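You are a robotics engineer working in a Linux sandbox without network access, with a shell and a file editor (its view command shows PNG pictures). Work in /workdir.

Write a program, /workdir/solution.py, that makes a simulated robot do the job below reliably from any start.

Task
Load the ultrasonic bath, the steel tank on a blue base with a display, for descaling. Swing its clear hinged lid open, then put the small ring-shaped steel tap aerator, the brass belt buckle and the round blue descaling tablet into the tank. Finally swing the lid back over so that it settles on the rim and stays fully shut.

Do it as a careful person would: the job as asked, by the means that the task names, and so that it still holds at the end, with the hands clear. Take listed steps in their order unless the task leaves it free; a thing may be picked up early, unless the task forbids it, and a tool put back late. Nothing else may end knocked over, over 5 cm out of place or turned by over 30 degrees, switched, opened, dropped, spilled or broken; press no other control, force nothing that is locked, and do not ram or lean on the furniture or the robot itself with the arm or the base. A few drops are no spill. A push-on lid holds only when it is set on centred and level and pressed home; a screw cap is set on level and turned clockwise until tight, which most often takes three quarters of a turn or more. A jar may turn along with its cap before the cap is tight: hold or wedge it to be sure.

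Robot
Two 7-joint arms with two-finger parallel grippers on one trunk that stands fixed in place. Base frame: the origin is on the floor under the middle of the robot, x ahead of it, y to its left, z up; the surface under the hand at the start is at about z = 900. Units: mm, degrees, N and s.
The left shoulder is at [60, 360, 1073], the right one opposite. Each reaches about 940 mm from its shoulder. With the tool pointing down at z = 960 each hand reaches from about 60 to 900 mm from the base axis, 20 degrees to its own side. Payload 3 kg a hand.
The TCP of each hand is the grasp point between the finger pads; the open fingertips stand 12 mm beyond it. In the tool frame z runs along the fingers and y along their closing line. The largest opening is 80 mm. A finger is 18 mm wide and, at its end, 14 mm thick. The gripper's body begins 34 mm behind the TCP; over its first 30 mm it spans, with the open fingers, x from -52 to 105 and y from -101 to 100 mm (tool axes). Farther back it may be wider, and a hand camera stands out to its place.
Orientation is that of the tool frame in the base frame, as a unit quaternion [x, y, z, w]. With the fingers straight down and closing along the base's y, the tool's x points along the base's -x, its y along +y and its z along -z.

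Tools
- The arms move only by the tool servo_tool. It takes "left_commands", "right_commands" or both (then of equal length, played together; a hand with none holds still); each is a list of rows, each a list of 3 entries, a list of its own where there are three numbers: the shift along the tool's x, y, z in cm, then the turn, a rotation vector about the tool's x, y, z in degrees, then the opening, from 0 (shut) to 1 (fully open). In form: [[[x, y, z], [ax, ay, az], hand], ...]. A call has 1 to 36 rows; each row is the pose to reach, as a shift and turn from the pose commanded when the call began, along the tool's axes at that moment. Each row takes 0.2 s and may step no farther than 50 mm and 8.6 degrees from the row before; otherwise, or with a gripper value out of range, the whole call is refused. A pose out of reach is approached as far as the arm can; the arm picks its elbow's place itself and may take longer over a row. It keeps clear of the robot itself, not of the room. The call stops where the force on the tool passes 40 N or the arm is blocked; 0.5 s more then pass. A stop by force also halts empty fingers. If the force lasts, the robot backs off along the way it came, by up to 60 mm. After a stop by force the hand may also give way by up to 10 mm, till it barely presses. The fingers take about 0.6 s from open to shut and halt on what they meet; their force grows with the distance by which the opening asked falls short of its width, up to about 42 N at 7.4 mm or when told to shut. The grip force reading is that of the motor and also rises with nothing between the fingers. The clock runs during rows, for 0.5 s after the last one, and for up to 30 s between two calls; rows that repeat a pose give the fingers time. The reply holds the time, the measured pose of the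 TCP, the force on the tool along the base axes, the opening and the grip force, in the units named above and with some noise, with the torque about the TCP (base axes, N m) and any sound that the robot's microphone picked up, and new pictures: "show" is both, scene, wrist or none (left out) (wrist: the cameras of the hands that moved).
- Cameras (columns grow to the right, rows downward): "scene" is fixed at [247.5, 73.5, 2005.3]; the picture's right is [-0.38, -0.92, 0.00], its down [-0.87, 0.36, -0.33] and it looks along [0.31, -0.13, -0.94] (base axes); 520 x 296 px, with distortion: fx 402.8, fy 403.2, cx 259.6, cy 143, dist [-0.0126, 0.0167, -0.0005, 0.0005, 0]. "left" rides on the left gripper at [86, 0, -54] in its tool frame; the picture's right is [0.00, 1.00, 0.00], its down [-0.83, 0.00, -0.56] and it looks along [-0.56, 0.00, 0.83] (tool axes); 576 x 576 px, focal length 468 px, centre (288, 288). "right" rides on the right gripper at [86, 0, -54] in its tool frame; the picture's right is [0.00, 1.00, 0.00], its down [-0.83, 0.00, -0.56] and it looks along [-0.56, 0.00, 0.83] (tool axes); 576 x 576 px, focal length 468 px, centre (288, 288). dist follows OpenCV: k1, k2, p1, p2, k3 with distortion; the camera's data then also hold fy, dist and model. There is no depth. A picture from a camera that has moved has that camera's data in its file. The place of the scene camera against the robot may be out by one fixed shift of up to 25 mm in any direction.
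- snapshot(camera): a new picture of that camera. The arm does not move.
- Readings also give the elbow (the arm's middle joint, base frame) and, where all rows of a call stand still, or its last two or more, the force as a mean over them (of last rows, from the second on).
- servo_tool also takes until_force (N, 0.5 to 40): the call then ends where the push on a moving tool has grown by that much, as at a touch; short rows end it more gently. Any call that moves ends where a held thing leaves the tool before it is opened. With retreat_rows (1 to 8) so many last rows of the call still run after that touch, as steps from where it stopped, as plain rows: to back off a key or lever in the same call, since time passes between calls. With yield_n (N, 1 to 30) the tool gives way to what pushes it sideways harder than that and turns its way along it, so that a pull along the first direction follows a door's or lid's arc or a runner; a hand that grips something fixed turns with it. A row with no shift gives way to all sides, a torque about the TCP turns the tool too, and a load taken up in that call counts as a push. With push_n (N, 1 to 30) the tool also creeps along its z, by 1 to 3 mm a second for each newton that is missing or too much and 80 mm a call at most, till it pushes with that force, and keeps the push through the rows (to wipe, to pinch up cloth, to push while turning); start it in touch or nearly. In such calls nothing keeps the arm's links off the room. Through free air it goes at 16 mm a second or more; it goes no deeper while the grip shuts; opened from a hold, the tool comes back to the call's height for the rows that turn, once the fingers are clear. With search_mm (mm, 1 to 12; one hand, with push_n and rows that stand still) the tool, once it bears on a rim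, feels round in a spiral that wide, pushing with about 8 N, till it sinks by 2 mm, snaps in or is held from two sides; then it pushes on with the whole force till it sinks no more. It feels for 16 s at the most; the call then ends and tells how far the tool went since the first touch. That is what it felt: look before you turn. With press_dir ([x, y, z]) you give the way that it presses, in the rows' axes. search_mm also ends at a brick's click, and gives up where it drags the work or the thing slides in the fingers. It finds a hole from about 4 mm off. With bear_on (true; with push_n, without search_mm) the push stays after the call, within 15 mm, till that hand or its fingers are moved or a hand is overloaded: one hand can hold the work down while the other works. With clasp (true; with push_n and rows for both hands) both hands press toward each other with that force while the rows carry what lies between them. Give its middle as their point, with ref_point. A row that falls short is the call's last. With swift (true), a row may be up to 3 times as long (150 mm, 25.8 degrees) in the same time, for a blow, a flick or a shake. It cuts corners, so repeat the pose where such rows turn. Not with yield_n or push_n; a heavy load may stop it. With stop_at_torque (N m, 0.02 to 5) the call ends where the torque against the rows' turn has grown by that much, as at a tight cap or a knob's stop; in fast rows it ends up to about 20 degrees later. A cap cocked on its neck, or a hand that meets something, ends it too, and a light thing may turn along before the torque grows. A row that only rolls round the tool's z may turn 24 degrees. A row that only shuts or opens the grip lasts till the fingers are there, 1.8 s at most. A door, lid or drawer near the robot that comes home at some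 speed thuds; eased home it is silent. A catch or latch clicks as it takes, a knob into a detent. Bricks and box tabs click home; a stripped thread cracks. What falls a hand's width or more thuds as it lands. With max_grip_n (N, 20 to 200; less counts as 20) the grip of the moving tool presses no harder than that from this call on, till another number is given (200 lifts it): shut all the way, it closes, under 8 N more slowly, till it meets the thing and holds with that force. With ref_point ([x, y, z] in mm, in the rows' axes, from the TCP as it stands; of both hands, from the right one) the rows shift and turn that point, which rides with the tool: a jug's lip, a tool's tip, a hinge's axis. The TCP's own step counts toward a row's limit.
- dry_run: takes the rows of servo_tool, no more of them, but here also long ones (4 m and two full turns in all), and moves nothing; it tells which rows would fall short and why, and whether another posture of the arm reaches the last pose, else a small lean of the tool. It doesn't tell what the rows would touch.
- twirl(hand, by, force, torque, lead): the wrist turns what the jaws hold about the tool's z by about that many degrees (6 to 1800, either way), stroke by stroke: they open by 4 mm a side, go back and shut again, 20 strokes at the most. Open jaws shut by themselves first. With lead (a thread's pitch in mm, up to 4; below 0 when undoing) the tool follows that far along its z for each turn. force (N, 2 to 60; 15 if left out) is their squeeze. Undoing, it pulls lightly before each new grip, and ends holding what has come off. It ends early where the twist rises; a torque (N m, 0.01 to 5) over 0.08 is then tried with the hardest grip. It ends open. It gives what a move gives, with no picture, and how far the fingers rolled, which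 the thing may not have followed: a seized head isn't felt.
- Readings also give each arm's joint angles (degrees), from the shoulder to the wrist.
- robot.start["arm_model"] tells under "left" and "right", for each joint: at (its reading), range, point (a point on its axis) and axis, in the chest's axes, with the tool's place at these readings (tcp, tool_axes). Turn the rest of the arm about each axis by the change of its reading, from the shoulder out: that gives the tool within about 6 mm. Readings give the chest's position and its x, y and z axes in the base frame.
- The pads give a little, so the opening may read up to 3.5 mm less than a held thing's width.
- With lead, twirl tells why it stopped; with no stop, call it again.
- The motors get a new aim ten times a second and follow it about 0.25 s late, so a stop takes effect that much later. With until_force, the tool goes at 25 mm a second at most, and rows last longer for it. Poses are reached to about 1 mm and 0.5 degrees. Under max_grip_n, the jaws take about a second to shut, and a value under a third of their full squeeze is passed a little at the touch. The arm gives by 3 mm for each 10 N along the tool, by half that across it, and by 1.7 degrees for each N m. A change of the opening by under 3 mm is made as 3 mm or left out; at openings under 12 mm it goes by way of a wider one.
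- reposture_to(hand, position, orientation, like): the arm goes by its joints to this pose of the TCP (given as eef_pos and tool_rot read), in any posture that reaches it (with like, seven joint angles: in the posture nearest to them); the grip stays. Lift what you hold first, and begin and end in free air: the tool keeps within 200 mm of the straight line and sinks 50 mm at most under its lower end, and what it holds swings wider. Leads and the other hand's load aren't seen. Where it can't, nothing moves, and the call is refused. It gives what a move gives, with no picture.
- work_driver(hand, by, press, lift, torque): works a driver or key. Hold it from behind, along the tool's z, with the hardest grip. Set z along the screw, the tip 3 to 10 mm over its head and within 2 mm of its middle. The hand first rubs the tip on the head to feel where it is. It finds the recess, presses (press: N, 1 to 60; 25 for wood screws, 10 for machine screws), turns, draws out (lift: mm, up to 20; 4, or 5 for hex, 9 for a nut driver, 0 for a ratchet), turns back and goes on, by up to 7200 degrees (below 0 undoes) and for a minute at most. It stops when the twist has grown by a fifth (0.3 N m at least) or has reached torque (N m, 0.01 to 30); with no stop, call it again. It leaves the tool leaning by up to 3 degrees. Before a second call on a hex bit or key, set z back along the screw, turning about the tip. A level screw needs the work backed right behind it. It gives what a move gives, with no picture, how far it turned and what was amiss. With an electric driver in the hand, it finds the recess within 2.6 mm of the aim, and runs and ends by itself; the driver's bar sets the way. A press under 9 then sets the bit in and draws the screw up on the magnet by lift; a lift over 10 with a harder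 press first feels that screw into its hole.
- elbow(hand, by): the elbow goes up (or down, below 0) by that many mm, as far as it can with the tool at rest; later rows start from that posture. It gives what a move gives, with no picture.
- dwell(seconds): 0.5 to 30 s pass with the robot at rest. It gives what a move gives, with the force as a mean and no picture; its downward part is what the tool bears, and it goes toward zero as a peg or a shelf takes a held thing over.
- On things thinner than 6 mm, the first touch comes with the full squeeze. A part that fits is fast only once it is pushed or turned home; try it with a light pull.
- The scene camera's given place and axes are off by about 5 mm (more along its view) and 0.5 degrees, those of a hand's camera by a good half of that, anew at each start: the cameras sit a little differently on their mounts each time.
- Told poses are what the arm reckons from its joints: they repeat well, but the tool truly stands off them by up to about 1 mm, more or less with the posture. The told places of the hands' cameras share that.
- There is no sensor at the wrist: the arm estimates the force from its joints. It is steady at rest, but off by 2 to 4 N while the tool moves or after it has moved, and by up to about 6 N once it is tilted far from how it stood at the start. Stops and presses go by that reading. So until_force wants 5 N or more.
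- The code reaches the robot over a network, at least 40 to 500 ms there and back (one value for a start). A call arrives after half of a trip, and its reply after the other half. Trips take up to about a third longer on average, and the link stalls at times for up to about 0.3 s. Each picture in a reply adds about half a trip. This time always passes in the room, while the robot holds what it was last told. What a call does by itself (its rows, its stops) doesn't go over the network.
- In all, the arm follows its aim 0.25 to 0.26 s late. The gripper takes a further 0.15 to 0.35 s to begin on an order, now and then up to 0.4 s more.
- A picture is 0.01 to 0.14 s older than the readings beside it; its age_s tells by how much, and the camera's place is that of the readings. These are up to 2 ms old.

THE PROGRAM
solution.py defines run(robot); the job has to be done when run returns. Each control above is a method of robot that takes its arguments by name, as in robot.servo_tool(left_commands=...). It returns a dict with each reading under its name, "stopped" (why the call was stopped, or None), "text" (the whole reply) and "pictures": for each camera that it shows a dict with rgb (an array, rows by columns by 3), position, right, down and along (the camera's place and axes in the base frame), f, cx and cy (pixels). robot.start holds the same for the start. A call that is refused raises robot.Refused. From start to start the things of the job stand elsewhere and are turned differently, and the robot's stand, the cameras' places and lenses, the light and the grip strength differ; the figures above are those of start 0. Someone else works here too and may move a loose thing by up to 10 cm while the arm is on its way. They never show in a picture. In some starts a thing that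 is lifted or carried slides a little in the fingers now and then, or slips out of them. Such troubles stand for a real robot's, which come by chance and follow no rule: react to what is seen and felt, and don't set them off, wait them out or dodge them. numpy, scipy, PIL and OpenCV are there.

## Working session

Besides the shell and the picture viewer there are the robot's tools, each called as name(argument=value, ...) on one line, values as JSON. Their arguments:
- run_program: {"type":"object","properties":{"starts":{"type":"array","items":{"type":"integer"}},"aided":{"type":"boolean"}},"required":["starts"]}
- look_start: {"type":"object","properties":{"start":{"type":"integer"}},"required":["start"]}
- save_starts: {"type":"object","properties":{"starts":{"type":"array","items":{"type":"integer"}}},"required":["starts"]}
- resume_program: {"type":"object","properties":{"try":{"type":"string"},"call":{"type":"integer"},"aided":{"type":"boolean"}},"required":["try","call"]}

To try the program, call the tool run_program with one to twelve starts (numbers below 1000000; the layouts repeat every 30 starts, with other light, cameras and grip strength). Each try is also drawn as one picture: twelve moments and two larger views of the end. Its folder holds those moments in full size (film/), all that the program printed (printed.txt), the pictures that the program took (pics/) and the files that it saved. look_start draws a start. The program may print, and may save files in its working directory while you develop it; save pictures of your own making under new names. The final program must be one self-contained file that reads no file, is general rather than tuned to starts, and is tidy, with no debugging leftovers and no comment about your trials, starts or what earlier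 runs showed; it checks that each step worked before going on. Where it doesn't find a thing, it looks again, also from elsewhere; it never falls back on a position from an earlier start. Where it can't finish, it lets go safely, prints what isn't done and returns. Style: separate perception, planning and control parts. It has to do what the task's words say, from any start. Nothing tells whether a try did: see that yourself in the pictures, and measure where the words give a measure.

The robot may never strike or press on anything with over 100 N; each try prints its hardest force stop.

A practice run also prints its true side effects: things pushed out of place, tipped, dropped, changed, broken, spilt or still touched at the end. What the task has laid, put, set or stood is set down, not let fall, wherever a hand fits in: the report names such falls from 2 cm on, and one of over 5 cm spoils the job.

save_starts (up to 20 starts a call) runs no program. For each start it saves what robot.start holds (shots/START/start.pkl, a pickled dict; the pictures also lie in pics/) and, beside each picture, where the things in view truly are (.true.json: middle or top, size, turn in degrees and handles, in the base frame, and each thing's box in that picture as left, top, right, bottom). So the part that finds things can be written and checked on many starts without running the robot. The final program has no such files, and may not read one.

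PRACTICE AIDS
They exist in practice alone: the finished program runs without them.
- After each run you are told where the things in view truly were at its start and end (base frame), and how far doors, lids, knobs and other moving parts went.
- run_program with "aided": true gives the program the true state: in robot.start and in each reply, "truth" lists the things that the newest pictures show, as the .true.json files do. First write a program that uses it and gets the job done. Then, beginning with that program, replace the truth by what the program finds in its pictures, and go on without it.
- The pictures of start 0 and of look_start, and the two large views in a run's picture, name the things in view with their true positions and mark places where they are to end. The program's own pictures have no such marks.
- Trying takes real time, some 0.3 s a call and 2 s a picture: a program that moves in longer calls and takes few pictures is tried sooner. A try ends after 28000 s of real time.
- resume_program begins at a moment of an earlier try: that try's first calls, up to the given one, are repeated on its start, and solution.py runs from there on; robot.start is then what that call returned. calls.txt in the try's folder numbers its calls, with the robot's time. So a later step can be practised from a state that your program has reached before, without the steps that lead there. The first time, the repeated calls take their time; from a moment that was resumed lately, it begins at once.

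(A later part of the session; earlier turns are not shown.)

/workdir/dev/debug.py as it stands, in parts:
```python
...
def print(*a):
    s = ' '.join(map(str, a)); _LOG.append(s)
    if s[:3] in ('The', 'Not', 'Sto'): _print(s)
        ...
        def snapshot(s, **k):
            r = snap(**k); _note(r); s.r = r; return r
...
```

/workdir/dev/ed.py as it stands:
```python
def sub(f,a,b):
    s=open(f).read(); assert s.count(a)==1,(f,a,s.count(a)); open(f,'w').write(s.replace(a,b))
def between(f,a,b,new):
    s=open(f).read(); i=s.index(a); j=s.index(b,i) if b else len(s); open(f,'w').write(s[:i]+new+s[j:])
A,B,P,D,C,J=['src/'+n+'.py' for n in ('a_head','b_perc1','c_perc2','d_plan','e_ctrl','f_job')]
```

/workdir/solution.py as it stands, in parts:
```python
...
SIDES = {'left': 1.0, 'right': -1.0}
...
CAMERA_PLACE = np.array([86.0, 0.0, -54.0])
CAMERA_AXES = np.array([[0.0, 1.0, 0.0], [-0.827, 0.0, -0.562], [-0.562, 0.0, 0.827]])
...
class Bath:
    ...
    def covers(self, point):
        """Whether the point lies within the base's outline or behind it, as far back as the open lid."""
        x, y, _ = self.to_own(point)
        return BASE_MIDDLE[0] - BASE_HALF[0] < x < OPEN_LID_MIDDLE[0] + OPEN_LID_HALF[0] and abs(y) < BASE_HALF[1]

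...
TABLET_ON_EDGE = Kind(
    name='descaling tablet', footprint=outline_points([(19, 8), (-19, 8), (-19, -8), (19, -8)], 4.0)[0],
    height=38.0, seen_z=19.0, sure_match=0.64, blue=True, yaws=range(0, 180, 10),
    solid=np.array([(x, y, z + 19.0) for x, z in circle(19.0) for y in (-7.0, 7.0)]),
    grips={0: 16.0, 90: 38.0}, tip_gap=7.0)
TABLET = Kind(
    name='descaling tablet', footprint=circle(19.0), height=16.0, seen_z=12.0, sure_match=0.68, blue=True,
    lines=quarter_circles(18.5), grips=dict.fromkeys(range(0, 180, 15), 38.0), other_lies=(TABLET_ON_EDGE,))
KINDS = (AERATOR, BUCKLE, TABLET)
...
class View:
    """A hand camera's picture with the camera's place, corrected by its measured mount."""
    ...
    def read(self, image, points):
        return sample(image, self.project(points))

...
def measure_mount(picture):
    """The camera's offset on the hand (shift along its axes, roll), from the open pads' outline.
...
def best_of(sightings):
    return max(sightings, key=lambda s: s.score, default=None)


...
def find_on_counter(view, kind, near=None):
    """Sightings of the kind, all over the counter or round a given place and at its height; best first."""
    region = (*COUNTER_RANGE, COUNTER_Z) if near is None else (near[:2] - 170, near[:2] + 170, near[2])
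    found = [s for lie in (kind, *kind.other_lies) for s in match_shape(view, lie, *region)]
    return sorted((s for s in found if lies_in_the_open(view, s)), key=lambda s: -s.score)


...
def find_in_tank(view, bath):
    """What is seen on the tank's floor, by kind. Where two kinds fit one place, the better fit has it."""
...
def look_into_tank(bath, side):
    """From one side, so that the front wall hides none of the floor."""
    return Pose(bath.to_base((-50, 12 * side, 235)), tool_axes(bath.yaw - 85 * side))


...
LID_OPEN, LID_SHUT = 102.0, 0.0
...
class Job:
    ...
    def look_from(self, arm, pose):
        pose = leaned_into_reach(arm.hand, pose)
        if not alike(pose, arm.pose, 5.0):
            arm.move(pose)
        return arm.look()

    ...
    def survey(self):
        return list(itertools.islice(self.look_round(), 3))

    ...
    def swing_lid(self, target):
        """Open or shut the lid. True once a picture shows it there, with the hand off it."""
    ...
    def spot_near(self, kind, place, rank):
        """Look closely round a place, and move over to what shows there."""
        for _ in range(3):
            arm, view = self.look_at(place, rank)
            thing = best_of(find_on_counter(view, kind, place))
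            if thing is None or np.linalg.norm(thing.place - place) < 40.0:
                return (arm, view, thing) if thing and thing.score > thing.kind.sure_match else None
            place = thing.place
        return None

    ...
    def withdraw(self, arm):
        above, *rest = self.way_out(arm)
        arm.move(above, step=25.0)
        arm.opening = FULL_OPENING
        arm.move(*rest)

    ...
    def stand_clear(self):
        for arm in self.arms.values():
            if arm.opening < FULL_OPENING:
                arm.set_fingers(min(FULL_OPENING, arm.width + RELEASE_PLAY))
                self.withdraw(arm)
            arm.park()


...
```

```bash
cd /workdir && cat dev/build.sh dev/debug.py dev/drop.py dev/ends.py dev/sum.py dev/t35.py dev/lib.py; ls runs/038_start28 runs/038_start28/pics | head -80; sed -n 80,125p runs/038_start28/calls.txt | cut -c1-200
```

```text
#!/bin/bash
cd /workdir; cat src/[a-f]_*.py > solution.py; [ "$1" = debug ] && cat dev/debug.py >> solution.py; python -m pyflakes solution.py 2>/dev/null; python -c "import solution" ; wc -l solution.py


# ---------------- debugging tail
import pickle as _pk, time as _time, inspect as _ins
np.set_printoptions(precision=1, suppress=True, linewidth=220)
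_LOG = []; _print = print
def print(*a):
    s = ' '.join(map(str, a)); _LOG.append(s)
    if s[:3] in ('The', 'Not', 'Sto'): _print(s)
_T = {}; _VIEWS = []; _clock = [0]
_N = {'tap aerator': 'tap aerator', 'belt buckle': 'brass belt buckle', 'descaling tablet': 'descaling tablet'}
def _eul(R):
    y, t, r = Rotation.from_matrix(R @ TOOL_DOWN).as_euler('ZYX', degrees=True); return np.array([y, -t, r]).round()
def _note(r):
    for t in r.get('truth') or []: _T[t['name']] = t
def _who():
    return '<'.join(f.function for f in _ins.stack(0)[2:7] if not f.function.startswith(('_', '<')) and f.function not in ('move', 'servo', 'work', 'run'))
_servo = Arm.servo
def _s(self, rows, **o):
    _servo(self, rows, **o); r = self.reading; h = self.hand; _note(r); _clock[0] = r['time_s']
    extra = [l for l in r['text'].split('\n') if not l.startswith(('left_', 'right_', 'chest', 'time_s', 'left joints', 'right joints', 'truth'))]
    print(f"  t{r['time_s']:.0f} {h[0]} {_who()} n{len(rows)} {self.pose.position} {_eul(self.pose.axes)} F{r[h+'_contact_force']} w{self.width} q{np.round(self.joints).astype(int)} el{r[h+'_elbow'][2]:.0f} {str(extra)[:230] if extra else ''}")
Arm.servo = _s
_look = Arm.look
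def _l(self):
    snap = self.robot.snapshot
    class R:
        def snapshot(s, **k):
            r = snap(**k); _note(r); s.r = r; return r
    real, self.robot = self.robot, R()
    v = _look(self); pic = self.robot.r['pictures'][self.hand]; self.robot = real
    _VIEWS.append(dict(tag=_who(), hand=self.hand, pic=pic, tcp=self.pose.position, mount=max(self.mounts, key=lambda f: f[1])[0], truth=dict(_T), t=_clock[0]))
    print(f'  view {len(_VIEWS)-1}')
    return v
Arm.look = _l
_cf = Arm.can_follow
def _c(self, *p):
    ok = _cf(self, *p); print('  dry', ok, p[-1].position, _eul(p[-1].axes)); return ok
Arm.can_follow = _c
def _wrap(name, show):
    f = globals()[name]
    def g(*a, **k):
        t0 = _time.process_time(); r = f(*a, **k); print(f'{name} ({_time.process_time()-t0:.1f}s):', show(r, *a)); return r
    globals()[name] = g
def _sg(s): return s and f'{s.place} yaw{s.yaw:.0f} {s.score:.2f}'
def _tr(kind):
    t = _T.get(_N[kind.name]); return t and (t['centre'], t['yaw'], t['tilt'])
_wrap('find_bath', lambda r, *a: (r and np.array([r.x, r.y, r.yaw]), _T.get('ultrasonic bath lid', {}).get('pivot')))
_wrap('measure_lid', lambda r, *a: (r, _T.get('ultrasonic bath lid', {}).get('now')))
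_wrap('see_again', lambda r, v, t, *a: (_sg(r), _tr(t.kind)))
_wrap('find_newcomer', lambda r, a, b, k, c: (_sg(r), _tr(k)))
_wrap('triangulate', lambda r, *a: (_sg(r), _tr(r.kind)))
_wrap('find_on_counter', lambda r, v, k, *a: (k.name, [_sg(s) for s in r[:2]], _tr(k)))
_wrap('find_in_tank', lambda r, *a: [(k.name[:3], _sg(r.get(k)), _tr(k)) for k in KINDS if k in r or (_tr(k) and _tr(k)[0][2] > 940)])
_wrap('plan_drags', lambda r, *a: (len(r), r and (r[0][1].position - r[0][0].position, _eul(r[0][0].axes))))
_wrap('plan_grasps', lambda r, *a: (len(r), [(_eul(p.pose.axes), p.width) for p in r[:3]]))
_wrap('plan_deposits', lambda r, *a: (len(r), r and r[0].position))
_run = run
def run(robot):
    _note(robot.start)
    try: _run(robot)
    finally: _pk.dump(_VIEWS, open('views.pkl', 'wb')); open('log.txt', 'w').write('\n'.join(_LOG))

# ---------------- forced drops
_carry = Job.carry; _dropped = set()
def _cd(self, arm, kind, *path, **o):
    if kind not in _dropped:
        _dropped.add(kind)
        rng = np.random.default_rng(int(abs(sum(arm.joints)) * 1000))
        poses = subdivide([arm.pose, *path], 30.0)
        k = int(rng.integers(min(4, len(poses) - 1), len(poses)))
        rows = arm.rows(poses[:k + 1])
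        rows[-1][2] = (arm.width + 8) / 80
        arm.opening = arm.width + 8
        arm.servo(rows + [rows[-1]])
        print("DROP", kind.name, arm.pose.position)
        arm.grip(30)
        raise Slipped
    return _carry(self, arm, kind, *path, **o)
Job.carry = _cd
import sys,glob,os,cv2,numpy as np
# the last look into the tank of each try, and the last picture of the lid
rows=[]
for d in sorted(glob.glob(f'runs/{sys.argv[1]}_start*'),key=lambda s:int(s.split('start')[1])):
    P=sorted(p for p in glob.glob(d+'/pics/*.png') if not os.path.basename(p).startswith('000'))
    ims=[cv2.resize(cv2.imread(p),(300,300),interpolation=cv2.INTER_AREA) for p in (P[int(sys.argv[2]) if len(sys.argv)>2 else -5],P[-1])]
    cv2.putText(ims[0],d.split('start')[1],(5,20),0,0.7,(0,255,255),2)
    rows.append(np.vstack(ims))
cv2.imwrite('view/m.jpg',np.hstack(rows))
import sys,re,glob
# brief view of logs: events that are out of the ordinary
for d in sorted(glob.glob(f'runs/{sys.argv[1]}_start*'),key=lambda s:int(s.split('start')[1])):
    try: L=open(d+'/log.txt').read().split('\n')
    except FileNotFoundError: print(d,'no log'); continue
    print('==',d[5:],len(L),'lines',sum(l.startswith('  view') for l in L),'views'); n=0
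    for i,l in enumerate(L):
        usual='changed by as much' in l and (re.search(r' pick\S* n\d+ ',l) or 'ease_lid' in l or re.search(r'carry<put_in_tank\S* n\d+ \[[^]]* 9[78]\d',l))
        odd=('heard' in l or 'left the tool' in l or 'out of reach' in l or 'blocked' in l or 'dry False' in l or l.startswith(('The ','Not','Sto')) and 'is loaded' not in l
             or ('stopped' in l and not usual) or (l.startswith('find_in_tank') and "', None, " in l) or ('plan_grasps' in l and '(0, ' in l) or 'plan_drags' in l or l.startswith('DROP'))
        if odd and n<8: n+=1; print('  ',i,re.sub(r' q\[[^]]*\] el\d+','',l)[:200])
import sys,pickle,glob; sys.path.insert(0,'.')
from solution import *
from multiprocessing import Pool
cv2.setNumThreads(1)
def one(f):
    out=[]
    for i,w in enumerate(pickle.load(open(f,'rb'))):
        if 'face_tab' in w['tag'] or 'seen_in_tank' in w['tag']: continue
        v=View(w['pic'],w['tcp'],w['mount']); t=w['truth'].get('descaling tablet',{}).get('centre',[0,0,0])
        S=find_on_counter(v,TABLET); flat=[s for s in S if s.kind is TABLET]
        for s in S:
            if s.kind is TABLET_ON_EDGE:
                real=math.dist(s.place[:2],t[:2])<30
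                out.append((real,round(s.score,2),round(max([q.score for q in flat if math.dist(q.place,s.place)<30],default=0),2),f.split('/')[1],i,s.place[:2].round(),w['tag'][:22]))
    return out
F=[f for r in ('025','026','032','034','036','037') for f in glob.glob(f'runs/{r}*/views.pkl')]
with Pool(4) as p: R=[x for o in p.map(one,F) for x in o]
false=sorted((r for r in R if not r[0]),key=lambda r:-r[1]); print(len(F),'runs; false',len(false)); [print(r) for r in false[:8]]
real=sorted((r for r in R if r[0]),key=lambda r:r[2]-r[1]); print('flat tablet seen as on edge',len(real),'wins',sum(r[1]>r[2] for r in real)); [print(r) for r in real[:6]]
import numpy as np, json, math
from scipy.spatial.transform import Rotation as Rot
np.set_printoptions(precision=1, suppress=True, linewidth=200)
DOWN = np.diag([-1.0, 1.0, -1.0])
def rot(axis, deg):
    return Rot.from_euler(axis, deg, degrees=True).as_matrix()
def ori(yaw=0, tilt=0, roll=0, spin=0):
    return rot('z', yaw) @ rot('y', -tilt) @ rot('x', roll) @ rot('z', spin) @ DOWN
class Bot:
    def __init__(s, robot):
        s.r = robot; s.last = robot.start; s.open = {h: min(1.0, robot.start[h+'_gripper_width']/79.5) for h in ('left', 'right')}
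        s.cmd = {h: s.meas(h) for h in ('left', 'right')}; s.dirty = {'left': True, 'right': True}
    def meas(s, h):
        return np.array(s.last[h+'_eef_pos'], float), Rot.from_quat(s.last[h+'_tool_rot']).as_matrix()
    def pose(s, h):
        return s.cmd[h]
    def grip(s, h, g, n=3, **kw):
        s.open[h] = g
        s.last = s.r.servo_tool(**{h+'_commands': [[[0, 0, 0], [0, 0, 0], g]]*n}, **kw); s.say(h)
    def rows(s, h, way, step=40, turn=7.5, grip=None):
        p0, R0 = s.pose(h); p, R = p0, R0; out = []
        g = s.open[h] if grip is None else grip
        for q, Q in way:
            q = np.asarray(q, float)
            w = Rot.from_matrix(R.T @ Q).as_rotvec()
            n = max(1, math.ceil(max(np.linalg.norm(q-p)/step, np.degrees(np.linalg.norm(w))/turn)))
            for k in range(1, n+1):
                pk = p+(q-p)*k/n; Rk = R @ Rot.from_rotvec(w*k/n).as_matrix()
                out.append((pk, Rk))
            p, R = q, Q
        return out
    def rel(s, h, poses, g):
        p0, R0 = s.pose(h)
        return [[(R0.T@(p-p0)/10).tolist(), np.degrees(Rot.from_matrix(R0.T@R).as_rotvec()).tolist(), float(g)] for p, R in poses]
    def move(s, h, way, step=40, turn=7.5, grip=None, hold=0, say=True, **kw):
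        poses = s.rows(h, way, step, turn); poses += [poses[-1]]*hold
        if grip is not None: s.open[h] = grip
        while poses:
            part, poses = poses[:36], poses[36:]
            k = dict(kw)
            if poses: k.pop('show', None)
            s.last = s.r.servo_tool(**{h+'_commands': s.rel(h, part, s.open[h])}, **k)
            s.cmd[h] = part[-1]
            if s.last['stopped'] or 'out of reach' in s.last['text']:
                s.cmd[h] = s.meas(h); break
        if say: s.say(h, way[-1])
        return s.last
    def say(s, h, goal=None):
        p, R = s.meas(h); L = s.last
        e = '' if goal is None else f"err {p-np.asarray(goal[0])} {np.degrees(Rot.from_matrix(R.T@goal[1]).magnitude()):.1f}"
        extra = [l for l in L['text'].split('\n') if not l.startswith(('left_', 'right_', 'chest', 'time_s', 'left joints', 'right joints'))]
        print(f"t{L['time_s']} {h} {p} {e} F{L[h+'_contact_force']} M{L[h+'_moment']} w{L[h+'_gripper_width']} g{L[h+'_finger_force']} q{L[h+'_joint angles']} stop={L['stopped']} {extra}")
    def truth(s, name):
        t = s.last.get('truth') or s.r.start['truth']
        if isinstance(t, dict): t = t['things']
        return next((x for x in t if x['name'] == name), None)
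def cam_at(target, dist, R):
    along = R @ np.array([-0.562, 0, 0.827])
    return np.asarray(target, float)-dist*along-R@np.array([86, 0, -54.]), R
runs/038_start28:
calls.txt
film
film.png
pics
printed.txt
solution.py

runs/038_start28/pics:
000_left.json
000_left.png
000_right.json
000_right.png
000_scene.json
000_scene.png
003_right.json
003_right.png
006_right.json
006_right.png
007_right.json
007_right.png
010_right.json
010_right.png
019_right.json
019_right.png
026_right.json
026_right.png
031_left.json
031_left.png
034_left.json
034_left.png
037_left.json
037_left.png
044_left.json
044_left.png
051_left.json
051_left.png
062_left.json
062_left.png
069_right.json
069_right.png
076_right.json
076_right.png
082_right.json
082_right.png
092_right.json
092_right.png
100_right.json
100_right.png
106_right.json
106_right.png
116_right.json
116_right.png
118_right.json
118_right.png
123_left.json
123_left.png
125_left.json
125_left.png
129_right.json
129_right.png
131_right.json
131_right.png
135_left.json
135_left.png
138_left.json
138_left.png
140_left.json
140_left.png
142_left.json
142_left.png
144_left.json
144_left.png
148_right.json
148_right.png
150_right.json
150_right.png
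152_right.json
152_right.png
154_right.json
80 217.8 s snapshot
81 221.7 s servo_tool
82 224.3 s servo_tool
83 226.3 s servo_tool
84 228.1 s servo_tool
85 229.7 s servo_tool
86 231.5 s servo_tool
87 233.5 s servo_tool
88 235.1 s servo_tool
89 235.6 s snapshot
90 238.4 s servo_tool
91 238.9 s snapshot
92 241.6 s servo_tool
93 243.1 s reposture_to
94 245.7 s servo_tool
95 246.2 s snapshot
96 248.4 s servo_tool
97 248.9 s snapshot
98 255.2 s servo_tool
99 257.6 s servo_tool
100 258.1 s snapshot
101 261.0 s servo_tool
102 261.5 s snapshot
103 264.7 s servo_tool
104 265.9 s reposture_to
105 268.6 s servo_tool
106 269.0 s snapshot
107 271.9 s servo_tool
108 272.5 s snapshot
109 275.4 s servo_tool
110 275.9 s snapshot
111 279.5 s servo_tool
112 280.1 s snapshot
113 283.3 s servo_tool
114 283.9 s snapshot
115 286.3 s servo_tool
116 288.5 s servo_tool
117 288.9 s snapshot
118 291.9 s servo_tool
119 292.5 s snapshot
120 295.9 s servo_tool
121 296.4 s snapshot
122 300.0 s servo_tool
123 300.5 s snapshot
124 304.7 s servo_tool
125 305.1 s snapshot
```

```bash
cd /workdir && python dev/ends.py 038; cat runs/038_start29/printed.txt runs/038_start26/printed.txt runs/038_start28/printed.txt
```

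```text
The bath is loaded and its lid is shut.
The bath is loaded and its lid is shut.
The descaling tablet slipped out of the fingers.
Not done, or not seen to be: put in the descaling tablet.
```

View /workdir/view/m.jpg

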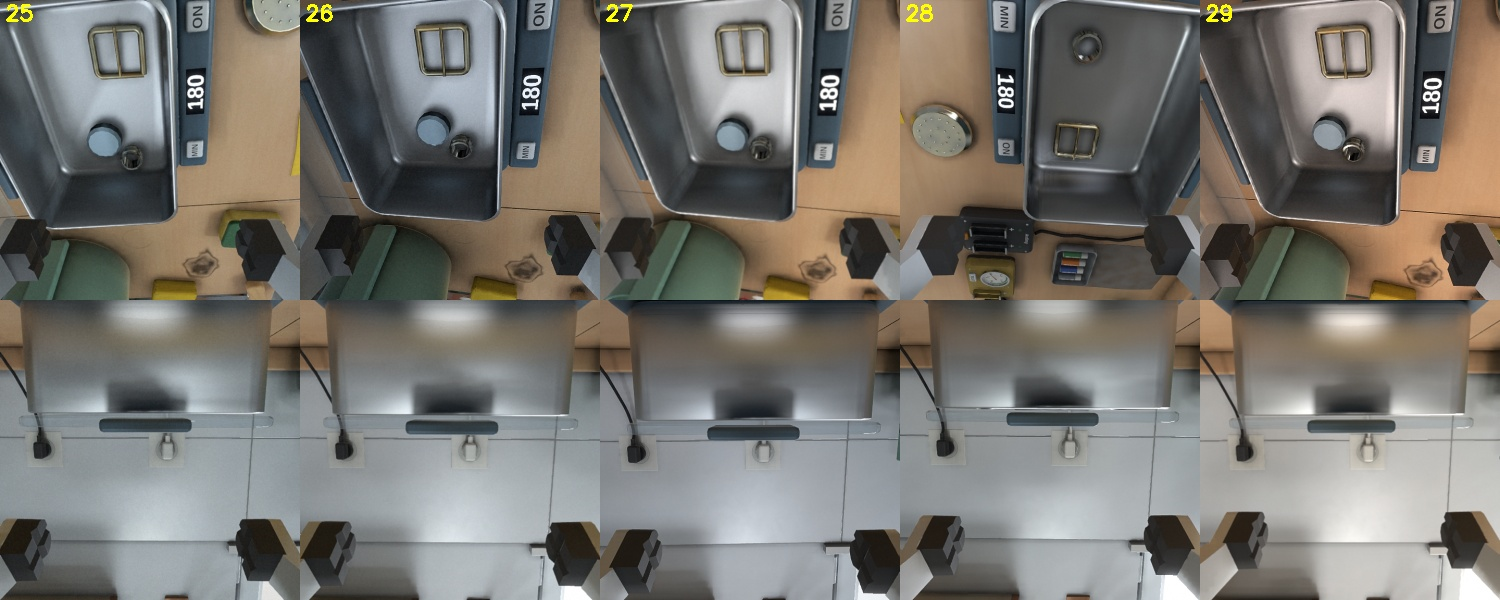

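```bash
cd /workdir && cat runs/038_start28/pics/116_right.json; ls runs/038_start28/pics | grep png | tr '\n' ' '; sed -n 70,95p runs/038_start28/calls.txt
```

```text
{"position": [182.9, -241.0, 1174.8], "right": [0.0055, 1.0, -0.0003], "down": [0.8275, -0.0043, 0.5615], "along": [0.5615, -0.0033, -0.8275], "f": 468.1, "cx": 288.0, "cy": 288.0, "age_s": 0.024}000_left.png 000_right.png 000_scene.png 003_right.png 006_right.png 007_right.png 010_right.png 019_right.png 026_right.png 031_left.png 034_left.png 037_left.png 044_left.png 051_left.png 062_left.png 069_right.png 076_right.png 082_right.png 092_right.png 100_right.png 106_right.png 116_right.png 118_right.png 123_left.png 125_left.png 129_right.png 131_right.png 135_left.png 138_left.png 140_left.png 142_left.png 144_left.png 148_right.png 150_right.png 152_right.png 154_right.png 157_right.png 161_right.png 166_right.png 168_right.png 170_right.png 182_right.png 70 187.1 s servo_tool
71 191.2 s servo_tool
72 197.2 s servo_tool
73 202.5 s reposture_to
74 204.9 s servo_tool
75 205.4 s snapshot
76 206.8 s dry_run
77 208.7 s dry_run
78 210.4 s servo_tool
79 217.3 s servo_tool
80 217.8 s snapshot
81 221.7 s servo_tool
82 224.3 s servo_tool
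83 226.3 s servo_tool
84 228.1 s servo_tool
85 229.7 s servo_tool
86 231.5 s servo_tool
87 233.5 s servo_tool
88 235.1 s servo_tool
89 235.6 s snapshot
90 238.4 s servo_tool
91 238.9 s snapshot
92 241.6 s servo_tool
93 243.1 s reposture_to
94 245.7 s servo_tool
95 246.2 s snapshot
```

```bash
cd /workdir && cat > dev/t36.py <<'EOF'
import sys,json,glob; sys.path.insert(0,'.')
from solution import *
np.set_printoptions(precision=1,suppress=True)
d='runs/038_start28/pics/'
def load(n):
    p=json.load(open(d+n+'.json')); p['rgb']=cv2.imread(d+n+'.png')[...,::-1].copy(); return p
M={h:measure_mount(load('000_'+h))[0] for h in SIDES}
for f in sorted(glob.glob(d+'1[0-5]*.png')):
    n=f[len(d):-4]; p=load(n); h=n.split('_')[1]
    told=np.array([p['right'],p['down'],p['along']]); tool=told.T@CAMERA_AXES
    v=View(p,np.array(p['position'])-tool@CAMERA_PLACE,M[h])
    print(n,[(s.kind is TABLET_ON_EDGE,s.place,round(s.yaw),round(s.score,2)) for s in find_on_counter(v,TABLET)])
EOF
python dev/t36.py; python - <<'EOF'
import cv2,numpy as np
d='/workdir/runs/038_start28/pics/'
cv2.imwrite('/workdir/view/a.jpg',np.hstack([cv2.imread(d+n+'.png') for n in ('106_right','116_right','118_right')]))
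EOF
```

```text
100_right [(False, array([ 315.5, -241. ,  900. ]), 0, 0.94), (True, array([ 310.1, -241.3,  900. ]), 89, 0.65)]
106_right [(False, array([ 316. , -241.5,  900. ]), 0, 0.94), (True, array([ 310. , -241.5,  900. ]), 90, 0.66)]
116_right [(True, array([ 314.7, -197.8,  900. ]), 0, 0.76)]
118_right [(True, array([ 312.7, -197.6,  900. ]), 5, 0.68)]
123_left []
125_left []
129_right [(True, array([ 314.7, -197.9,  900. ]), 0, 0.75)]
131_right [(True, array([ 312.9, -198. ,  900. ]), 1, 0.68)]
135_left []
138_left []
140_left []
142_left []
144_left []
148_right [(True, array([ 313.1, -197. ,  900. ]), 1, 0.76)]
150_right []
152_right []
154_right [(True, array([ 314.7, -197.8,  900. ]), 1, 0.76)]
157_right []
```

View /workdir/view/a.jpg

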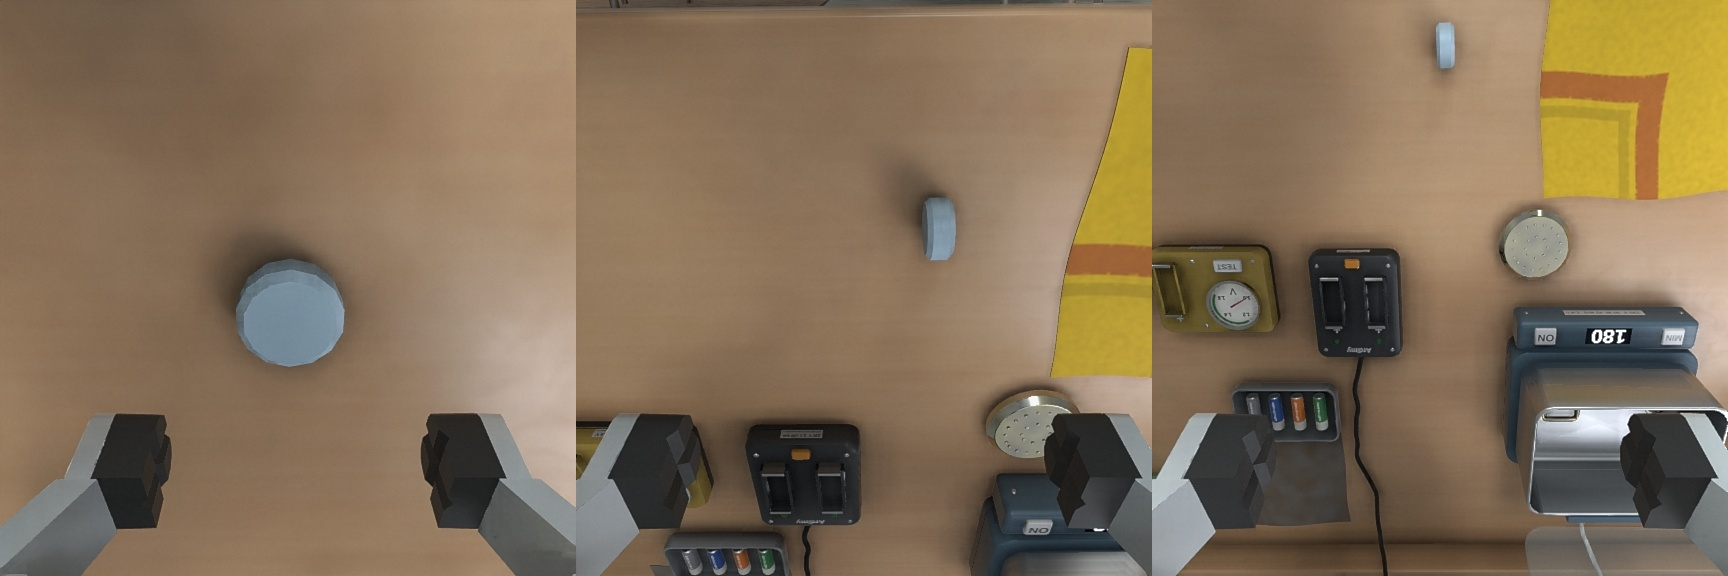

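```bash
cd /workdir && python - <<'EOF'
import sys; sys.path.insert(0,'dev')
from ed import *
sub(A,"seen_z=19.0, sure_match=0.64","seen_z=19.0, sure_match=0.7")
EOF
cat > dev/edge.py <<'EOF'

# ---------------- resume after the slip of 038_start28
def run(robot):
    class R:
        def __getattr__(s, k): return getattr(robot, k)
    r = R()
    pics = {h: robot.snapshot(camera=h) for h in SIDES}
    r.start = dict(pics['right']); r.start['pictures'] = {h: pics[h]['pictures'][h] for h in SIDES}
    job = Job(r)
    for a in job.arms.values(): a.easy_posture = [8, -15, 10, 85, 3, 110, 20]
    job.bath = Bath(697, -19, 0)
    job.handled = set(KINDS)
    try:
        arm = job.arms['right']
        v = job.look_from(arm, look_into_tank(job.bath, -1)); job.withdraw(arm)
        job.contents = find_in_tank(v, job.bath)
        job.first_survey = job.survey()
        print('The result', job.load(TABLET))
        job.swing_lid(LID_SHUT)
        job.stand_clear()
    finally:
        _pk.dump(_VIEWS, open('views.pkl', 'wb')); open('log.txt', 'w').write('\n'.join(_LOG))
EOF
dev/build.sh debug; cat dev/edge.py >> solution.py
```

```text
1383 solution.py
```

resume_program(try="038_start28", call=88, aided=true)

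```text
start 28: the program crashed; ended at 237 s after 2 calls; force stops 0; side effects: descaling tablet was let fall 4 cm into its place; picture: runs/039_start28/film.png
truly, at the start (base frame, mm): ultrasonic bath lid middle [695.0, -20.0, 1041.0], turned to -0.0 degrees (shut 0.0, open 105.0); tap aerator middle [680.0, 138.0, 908.0], turned 69.0 degrees; ultrasonic bath top [700.0, -20.0, 954.0], turned -90.0 degrees; brass belt buckle middle [511.0, 0.0, 904.0], turned -70.0 degrees; descaling tablet middle [316.0, -242.0, 908.0], turned -91.0 degrees
truly, at the end (base frame, mm): ultrasonic bath lid middle [789.0, -20.0, 1126.0], turned to 101.8 degrees (shut 0.0, open 105.0); tap aerator middle [678.0, 36.0, 962.0], turned 156.0 degrees; ultrasonic bath top [701.0, -20.0, 954.0], turned -90.0 degrees; brass belt buckle middle [684.0, -67.0, 958.0], turned -90.0 degrees; descaling tablet middle [315.0, -199.0, 919.0], turned -179.0 degrees; battery charger refresh button middle [525.0, -300.0, 925.0], slid to -0.0 (shut 0.0, open 3.0); nail brush middle [460.0, 460.0, 917.0], turned -75.0 degrees; yellow duster middle [337.0, 19.0, 901.0], its own corners [[206.0, 135.0, 901.0], [218.0, -104.0, 901.0], [460.0, -94.0, 901.0], [448.0, 145.0, 901.0]], 100% lying open; shower rose middle [510.0, -100.0, 908.0], turned -50.0 degrees; battery tester button middle [526.0, -434.0, 927.0], slid to -0.0 (shut 0.0, open 3.0); battery charger middle [580.0, -300.0, 918.0], turned -90.0 degrees; sponge middle [500.0, 250.0, 916.0]; ultrasonic bath start button middle [603.0, -89.0, 946.0], slid to -0.0 (shut 0.0, open 3.0); battery tester middle [560.0, -460.0, 919.0], turned -90.0 degrees; yellow sponge middle [640.0, 460.0, 916.0]; left top drawer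 middle [416.0, -50.0, 742.0], slid to 0.0 (shut 0.0, open 380.0)
truly, parts that move: ultrasonic bath lid turns from 0 (shut) to 105 (open) degrees: -0 at the start, -0 to 101.8 on the way, 101.8 at the end; battery charger refresh button slides from 0 (shut) to 3 (open) mm: -0 at the start, -0 to -0 on the way, -0 at the end; ultrasonic bath start button slides from 0 (shut) to 3 (open) mm: -0 at the start, -0 to -0 on the way, -0 at the end; ultrasonic bath time button slides from 0 (shut) to 3 (open) mm: -0 at the start, -0 to -0 on the way, -0 at the end; left top drawer slides from 0 (shut) to 380 (open) mm: 0 at the start, 0 to 0 on the way, 0 at the end; crank washer crank turns from 0 (shut) to 360 (open) degrees: 0 at the start, 0 to 0 on the way, 0 at the end; battery tester button slides from 0 (shut) to 3 (open) mm: -0 at the start, -0 to -0 on the way, -0 at the end; wind-up torch crank turns from 0 (shut) to 360 (open) degrees: 0 at the start, 0 to 0 on the way, 0 at the end
Traceback (most recent call last):
  File "solution.py", line 1392, in run
    job = Job(r)
  File "solution.py", line 976, in __init__
    self.arms = {hand: Arm(robot, hand) for hand in SIDES}
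                       ~~~^^^^^^^^^^^^^
  File "solution.py", line 863, in __init__
    self.easy_posture = self.joints
                        ^^^^^^^^^^^
  File "solution.py", line 873, in joints
    return list(self.reading[f'{self.hand}_joint angles'])
                ~~~~~~~~~~~~^^^^^^^^^^^^^^^^^^^^^^^^^^^^^
KeyError: 'left_joint angles'
```

```bash
cd /workdir && python - <<'EOF'
s=open('dev/edge.py').read()
s=s.replace("r.start = dict(pics['right']);","r.start = dict(robot.dwell(seconds=0.5));")
open('dev/edge.py','w').write(s)
EOF
grep -n "sure_match=0.7" src/a_head.py; dev/build.sh debug; cat dev/edge.py >> solution.py; tail -22 solution.py
```

```text
184:    height=38.0, seen_z=19.0, sure_match=0.7, blue=True, yaws=range(0, 180, 10),
1383 solution.py

# ---------------- resume after the slip of 038_start28
def run(robot):
    class R:
        def __getattr__(s, k): return getattr(robot, k)
    r = R()
    pics = {h: robot.snapshot(camera=h) for h in SIDES}
    r.start = dict(robot.dwell(seconds=0.5)); r.start['pictures'] = {h: pics[h]['pictures'][h] for h in SIDES}
    job = Job(r)
    for a in job.arms.values(): a.easy_posture = [8, -15, 10, 85, 3, 110, 20]
    job.bath = Bath(697, -19, 0)
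    job.handled = set(KINDS)
    try:
        arm = job.arms['right']
        v = job.look_from(arm, look_into_tank(job.bath, -1)); job.withdraw(arm)
        job.contents = find_in_tank(v, job.bath)
        job.first_survey = job.survey()
        print('The result', job.load(TABLET))
        job.swing_lid(LID_SHUT)
        job.stand_clear()
    finally:
        _pk.dump(_VIEWS, open('views.pkl', 'wb')); open('log.txt', 'w').write('\n'.join(_LOG))
```

resume_program(try="038_start28", call=88, aided=true)

```text
start 28: the program ran to its end; ended at 438 s after 88 calls; force stops 0; side effects: none; picture: runs/040_start28/film.png
truly, at the start (base frame, mm): ultrasonic bath lid middle [695.0, -20.0, 1041.0], turned to -0.0 degrees (shut 0.0, open 105.0); tap aerator middle [680.0, 138.0, 908.0], turned 69.0 degrees; ultrasonic bath top [700.0, -20.0, 954.0], turned -90.0 degrees; brass belt buckle middle [511.0, 0.0, 904.0], turned -70.0 degrees; descaling tablet middle [316.0, -242.0, 908.0], turned -91.0 degrees
truly, at the end (base frame, mm): ultrasonic bath lid middle [692.0, -17.0, 1041.0], turned to -0.0 degrees (shut 0.0, open 105.0); tap aerator middle [675.0, 37.0, 962.0], turned 156.0 degrees; ultrasonic bath top [697.0, -17.0, 954.0], turned -90.0 degrees; brass belt buckle middle [680.0, -64.0, 958.0], turned -91.0 degrees; descaling tablet middle [701.0, 15.0, 962.0], turned -26.0 degrees; nail brush middle [460.0, 460.0, 917.0], turned -75.0 degrees; battery tester button middle [526.0, -434.0, 927.0], slid to -0.0 (shut 0.0, open 3.0); battery charger refresh button middle [525.0, -300.0, 925.0], slid to -0.0 (shut 0.0, open 3.0); battery tester middle [560.0, -460.0, 919.0], turned -90.0 degrees; sponge middle [500.0, 250.0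, 916.0]; battery charger middle [580.0, -300.0, 918.0], turned -90.0 degrees; wind-up torch crank middle [518.0, -658.0, 966.0], turned to 0.0 degrees (shut 0.0, open 360.0); wind-up torch switch switch middle [559.0, -601.0, 941.0], turned to -0.0 degrees (shut 0.0, open 20.0); yellow sponge middle [640.0, 460.0, 916.0]; wind-up torch middle [551.0, -635.0, 920.0], turned -104.0 degrees
truly, parts that move: ultrasonic bath lid turns from 0 (shut) to 105 (open) degrees: -0 at the start, -0 to 101.9 on the way, -0 at the end; battery charger refresh button slides from 0 (shut) to 3 (open) mm: -0 at the start, -0 to -0 on the way, -0 at the end; battery tester button slides from 0 (shut) to 3 (open) mm: -0 at the start, -0 to -0 on the way, -0 at the end; ultrasonic bath start button slides from 0 (shut) to 3 (open) mm: -0 at the start, -0 to -0 on the way, -0 at the end; left top drawer slides from 0 (shut) to 380 (open) mm: 0 at the start, 0 to 0 on the way, 0 at the end; ultrasonic bath time button slides from 0 (shut) to 3 (open) mm: -0 at the start, -0 to -0 on the way, -0 at the end; wind-up torch crank turns from 0 (shut) to 360 (open) degrees: 0 at the start, 0 to 0 on the way, 0 at the end; wind-up torch switch switch turns from 0 (shut) to 20 (open) degrees: -0 at the start, -0 to -0 on the way, -0 at the end
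The descaling tablet slipped out of the fingers.
The result True
```

```bash
cd /workdir && sed -E 's/ q\[[^]]*\] el[0-9]+//' runs/040_start28/log.txt | cut -c1-240
```

```text
  t242 r look_from n14 [ 646.4  -30.3 1135.1] [85.  0.  0.] F[-0.6, 0.4, -0.7] w80.0 
  view 0
  t244 r withdraw n2 [ 646.5  -30.2 1135. ] [85.  0.  0.] F[-0.3, 0.5, 0.6] w80.0 
  t248 r withdraw n15 [ 626.9  -30.  1120.4] [0. 0. 0.] F[-0.4, -1.5, -0.7] w80.0 
find_in_tank (0.4s): [('tap', '[680.5  38.  954. ] yaw0 0.66', ([678.0, 36.0, 962.0], 156.0, 0)), ('bel', '[683.  -67.5 954. ] yaw88 0.84', ([684.0, -67.0, 958.0], -90.0, 0))]
  t252 r look_from<look_round<survey n10 [ 430.  -200.3 1329.8] [  0. -12.   0.] F[0.2, -0.4, -1.1] w80.0 
  view 1
  t255 r park<take<look_round<survey n7 [ 390.1 -400.6 1250.4] [ 0.  0. -0.] F[-1.2, -0.5, -1.1] w80.0 
  t259 l look_from<look_round<survey n8 [ 430.4  169.7 1329.6] [  0. -12.   0.] F[-1.4, 1.4, -0.7] w79.7 
  view 2
  t262 l look_from<look_round<survey n5 [ 459.6   30.5 1331. ] [ 0.  3. -0.] F[-2.0, 0.1, -0.5] w79.7 
  view 3
  t266 l park<take<look_round<survey n11 [ 391.5  400.3 1249. ] [-0. -0. -0.] F[-1.5, -0.1, 0.8] w79.7 
  t268 r look_from<look_round<survey<searches n7 [ 430.5 -199.9 1330.6] [ -0. -12.   0.] F[-0.5, -1.5, -1.2] w80.0 
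  view 4
  t272 r park<take<look_round<survey n7 [ 390.5 -400.3 1249.2] [ 0. -0.  0.] F[-1.5, -1.6, 0.1] w80.0 
  t276 l look_from<look_round<survey<searches n8 [ 430.6  169.3 1330.1] [  0. -12.   0.] F[-1.1, 0.7, 0.0] w79.7 
  view 5
  t279 l look_from<look_round<survey<searches n5 [ 459.1   30.6 1330.7] [ 0.  3. -0.] F[-1.1, 0.7, -0.9] w79.7 
  view 6
find_newcomer (1.3s): (None, ([315.0, -199.0, 919.0], -179.0, 90))
find_on_counter (0.7s): ('descaling tablet', ['[ 313.8 -196.5  900. ] yaw5 0.68'], ([315.0, -199.0, 919.0], -179.0, 90))
find_on_counter (0.6s): ('descaling tablet', [], ([315.0, -199.0, 919.0], -179.0, 90))
find_on_counter (0.6s): ('descaling tablet', [], ([315.0, -199.0, 919.0], -179.0, 90))
  t286 l park<take<look_at<spot_near n11 [ 392.1  400.7 1251. ] [-0.  0. -0.] F[-1.9, -0.2, -0.8] w79.7 
  t288 r look_from<look_at<spot_near<searches n8 [ 270.1 -196.4 1118.8] [-0.  0. -0.] F[0.4, -0.2, -0.8] w80.0 
  view 7
find_on_counter (0.1s): ('descaling tablet', ['[ 315.  -197.8  900. ] yaw5 0.71'], ([315.0, -199.0, 919.0], -179.0, 90))
  t291 r look_from<measure_height<locate<load n4 [ 269.8  -76.  1119.3] [-0.  0. -0.] F[-0.3, -0.9, -1.8] w80.0 
  view 8
see_again (0.0s): ('[ 315.5 -198.1  900. ] yaw-2 0.74', ([315.0, -199.0, 919.0], -179.0, 90))
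triangulate (0.0s): ('[ 314.6 -197.8  900. ] yaw5 0.71', ([315.0, -199.0, 919.0], -179.0, 90))
plan_grasps (0.2s): (36, [(array([ 5., -0.,  0.]), 16.0), (array([-85.,  -0.,   0.]), 38.0), (array([95., -0.,  0.]), 38.0)])
  dry True [ 314.6 -197.8  919. ] [ 5. -0.  0.]
plan_deposits (1.6s): (804, array([ 2. , 30. , 86.3]))
  dry True [699.   11.  986.3] [ 0. -0. 15.]
  t297 r hover_over<pick<load n5 [ 314.4 -197.7 1119.4] [ 5. -0.  0.] F[-0.6, 0.6, -0.8] w35.9 
  t304 r hover_over<pick<load n6 [ 315.4 -198.   984.8] [ 5. -0.  0.] F[-0.8, -0.3, -0.2] w35.9 
  view 9
see_again (0.0s): ('[ 315.9 -198.3  900. ] yaw-2 0.73', ([315.0, -199.0, 919.0], -179.0, 90))
  t308 r pick<load n4 [ 315.2 -198.1  927.8] [ 5.  0. -0.] F[0.7, -1.2, -0.8] w35.9 
  t310 r pick<load n8 [ 316.3 -198.4  918.8] [ 5. -0.  0.] F[-1.4, -1.7, -0.6] w35.9 
  t312 r set_fingers<grip<pick<load n3 [ 316.3 -198.3  918.8] [ 5. -0.  0.] F[-1.4, -1.7, -0.6] w15.6 
  t314 r carry<put_in_tank<load n19 [ 315.9 -198.8 1007.8] [5. 0. 0.] F[0.5, -0.6, 0.1] w0.0 ['stopped in row 4 (right hand): the held thing left the tool; the commanded pose is now the measured one']
  t316 r set_fingers<grip<carry<put_in_tank<load n3 [ 316.  -198.8 1007.5] [5. 0. 0.] F[-0.4, -0.6, 0.2] w0.0 
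The descaling tablet slipped out of the fingers.
  t317 r withdraw<load n4 [ 315.1 -199.6 1078.9] [5. 0. 0.] F[0.0, 0.4, -2.6] w0.0 
  t319 r withdraw<load n4 [ 316.4 -198.7 1119.9] [-0.  0.  0.] F[-0.4, -0.7, -1.3] w80.0 
  t321 r look_from<look_at<spot_near<searches n3 [ 270.6 -198.3 1119.3] [-0. -0. -0.] F[0.4, -0.7, -1.2] w80.0 
  view 10
find_on_counter (0.1s): ('descaling tablet', ['[ 325.5 -241.3  900. ] yaw0 0.94', '[ 319.6 -239.1  900. ] yaw73 0.68'], ([326.0, -242.0, 908.0], -28.0, 0))
  t323 r look_from<look_at<spot_near<searches n3 [ 270.  -241.  1120.6] [ 0. -0.  0.] F[-1.3, -1.6, 1.1] w80.0 
  view 11
find_on_counter (0.1s): ('descaling tablet', ['[ 326.  -240.8  900. ] yaw0 0.94', '[ 319.9 -241.3  900. ] yaw91 0.67'], ([326.0, -242.0, 908.0], -28.0, 0))
  t326 r look_from<measure_height<locate<load n4 [ 270.2 -121.4 1120.1] [ 0. -0.  0.] F[-1.3, -0.5, -1.6] w80.0 
  view 12
see_again (0.0s): ('[ 326.  -241.8  900. ] yaw0 0.94', ([326.0, -242.0, 908.0], -28.0, 0))
triangulate (0.0s): ('[ 324.8 -240.8  900. ] yaw0 0.94', ([326.0, -242.0, 908.0], -28.0, 0))
plan_grasps (0.7s): (177, [(array([  0., -10.,   0.]), 38.0), (array([ 15., -10.,  -0.]), 38.0), (array([-15., -10.,   0.]), 38.0)])
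  dry True [ 324.8 -240.8  915.5] [  0. -10.   0.]
plan_deposits (1.5s): (452, array([ 2. , 30. , 85.7]))
  dry True [699.   11.  985.7] [ 0. -0. 15.]
  t332 r hover_over<pick<load n5 [ 324.2 -241.1 1120.2] [  0. -10.   0.] F[-0.3, 0.1, -0.3] w58.0 
  t339 r hover_over<pick<load n6 [ 324.3 -240.7  984.9] [  0. -10.   0.] F[-1.1, -1.4, 0.5] w58.0 
  view 13
see_again (0.0s): ('[ 325.3 -241.8  900. ] yaw0 0.93', ([326.0, -242.0, 908.0], -28.0, 0))
  t343 r pick<load n4 [ 326.1 -241.3  924.2] [  0. -10.   0.] F[-0.8, 0.5, -1.6] w58.0 
  t346 r pick<load n8 [ 325.2 -241.3  915.3] [  0. -10.   0.] F[0.6, -1.2, -0.4] w58.0 
  t348 r set_fingers<grip<pick<load n3 [ 325.2 -241.3  915.3] [  0. -10.   0.] F[0.5, -1.0, -0.6] w36.4 
  t354 r carry<put_in_tank<load n20 [ 531.2  -20.5 1135.8] [-0.  0.  0.] F[-1.6, -1.1, -2.5] w36.4 
  view 14
find_bath (0.1s): (array([701.1, -18.1,  -0.3]), [777.0, -20.0, 1046.0])
  t359 r carry<put_in_tank<load n17 [ 703.4   12.  1007.7] [ 0. -0. 14.] F[0.1, -1.5, 0.1] w36.4 
  t362 r carry<put_in_tank<load n9 [702.8  12.5 983.7] [-0. -0. 15.] F[0.0, -0.3, 0.4] w36.4 
  t364 r set_fingers<put_in_tank<load n3 [702.8  12.5 983.7] [-0. -0. 15.] F[0.0, -0.1, 0.4] w46.4 
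  t367 r put_in_tank<load n11 [ 702.3   11.6 1077.7] [-0. -0. 15.] F[-0.8, -0.1, -1.7] w46.4 
  t368 r withdraw<load n2 [ 702.3   11.6 1077.7] [-0. -0. 15.] F[-0.7, -0.1, -1.6] w46.4 
  t371 r withdraw<load n7 [ 631.5   11.9 1120.1] [0. 0. 0.] F[-1.0, -0.8, -0.6] w80.0 
  t375 r look_from<seen_in_tank<load n14 [ 650.7  -29.3 1135.1] [85. -0. -0.] F[-2.5, 0.2, -2.3] w80.0 
  view 15
  t377 r withdraw<seen_in_tank<load n2 [ 650.9  -29.8 1135.3] [84. -0. -0.] F[-2.7, 0.1, -1.7] w80.0 
  t381 r withdraw<seen_in_tank<load n15 [ 631.2  -28.5 1119.7] [-0. -0.  0.] F[0.3, -0.5, -2.0] w80.0 
find_in_tank (0.4s): [('tap', '[679.1  37.9 954. ] yaw0 0.63', ([678.0, 36.0, 962.0], 156.0, 0)), ('bel', '[683.1 -67.1 954. ] yaw88 0.86', ([684.0, -67.0, 958.0], -90.0, 0)), ('des', '[705.1  15.9 954. ] yaw0 0.84', ([705.0, 13.0, 962.0], 
The result True
  t385 r park<take<swing_lid n13 [ 390.5 -400.9 1249.8] [-0.  0.  0.] F[0.4, 1.4, -1.4] w80.0 
  t390 r look_from<bath_views n12 [ 535.2  -16.  1135.6] [-0. -0.  0.] F[-1.1, -1.0, -1.6] w80.0 
  view 16
find_bath (0.1s): (array([701.9, -18. ,  -0.4]), [777.0, -20.0, 1046.0])
measure_lid (0.2s): (None, 101.9)
  t393 r look_from<bath_views n6 [ 500.2  -17.5 1300.4] [ 0. 14. -0.] F[-1.3, -2.3, -1.0] w80.0 
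  view 17
find_bath (0.1s): (array([700. , -16.5,  -0.1]), [777.0, -20.0, 1046.0])
measure_lid (0.2s): (104.75, 101.9)
  t398 r face_tab<swing_lid n11 [ 744.2  -17.4 1264.8] [-0. 50. -0.] F[-1.0, -0.2, -1.7] w80.0 
  view 18
measure_lid (0.2s): (103.0, 101.9)
  t400 r move_tab<swing_lid n4 [ 786.2  -17.1 1227.3] [ 0. 51. -0.] F[-1.8, -0.3, -0.6] w80.0 
  t403 r move_tab<swing_lid n7 [ 808.   -15.7 1207.9] [-1. 50.  1.] F[-1.6, 0.4, -0.8] w80.0 
  t405 r set_fingers<grip<move_tab<swing_lid n3 [ 808.   -16.7 1208.6] [-1. 50.  1.] F[-0.9, 0.3, -1.1] w60.0 
  t414 r ease_lid_down<move_tab<swing_lid n36 [ 611.1  -16.1 1061.7] [-0. 64.  0.] F[0.5, 0.5, -0.3] w60.0 
  t416 r ease_lid_down<move_tab<swing_lid n5 [ 610.4  -16.6 1054.6] [ 0. 65.  0.] F[0.7, 1.6, -0.2] w59.9 
  t418 r ease_lid_down<move_tab<swing_lid n23 [ 609.9  -16.6 1048.1] [ 0. 65. -0.] F[-2.7, 0.4, 2.5] w60.0 ["stopped in row 9 (right hand): the force on the tool changed by as much as was asked; the commanded pose now lies on the row's line
  t421 r ease_lid_down<move_tab<swing_lid n18 [ 609.8  -16.5 1048. ] [ 0. 64. -0.] F[0.0, 1.0, 1.2] w59.9 ["stopped in row 5 (right hand): the force on the tool changed by as much as was asked; the commanded pose now lies on the row's line,
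  t423 r set_fingers<move_tab<swing_lid n3 [ 609.6  -16.2 1048.1] [-0. 64. -0.] F[-2.0, 1.1, -0.6] w79.9 
  t425 r face_tab<swing_lid n5 [ 529.1  -16.  1086.8] [-0. 65.  0.] F[-0.8, 0.2, -1.4] w79.9 
  view 19
measure_lid (0.3s): (0.25, -0.0)
  t429 r swing_lid n11 [ 534.9  -16.4 1135.6] [-0. -0.  0.] F[-1.0, 0.0, -0.6] w79.9 
  t433 r park<stand_clear n12 [ 390.9 -399.9 1250.7] [-0.  0. -0.] F[-1.1, -0.4, -0.7] w79.9 
```

```bash
cd /workdir && python - <<'EOF'
import sys; sys.path.insert(0,'dev')
from ed import *
sub(A,"seen_z=19.0, sure_match=0.7,","seen_z=19.0, sure_match=0.65,")
sub(J,"thing = best_of(find_on_counter(view, kind, place))","thing = best_of(s for s in find_on_counter(view, kind, place) if not self.bath.covers(s.place))")
s=open('dev/edge.py').read()
s=s.replace("        job.first_survey = job.survey()\n","        job.first_survey = job.survey()[1:] + [v]\n")
open('dev/edge2.py','w').write(s)
EOF
dev/build.sh debug; cat dev/edge2.py >> solution.py
```

```text
1383 solution.py
```

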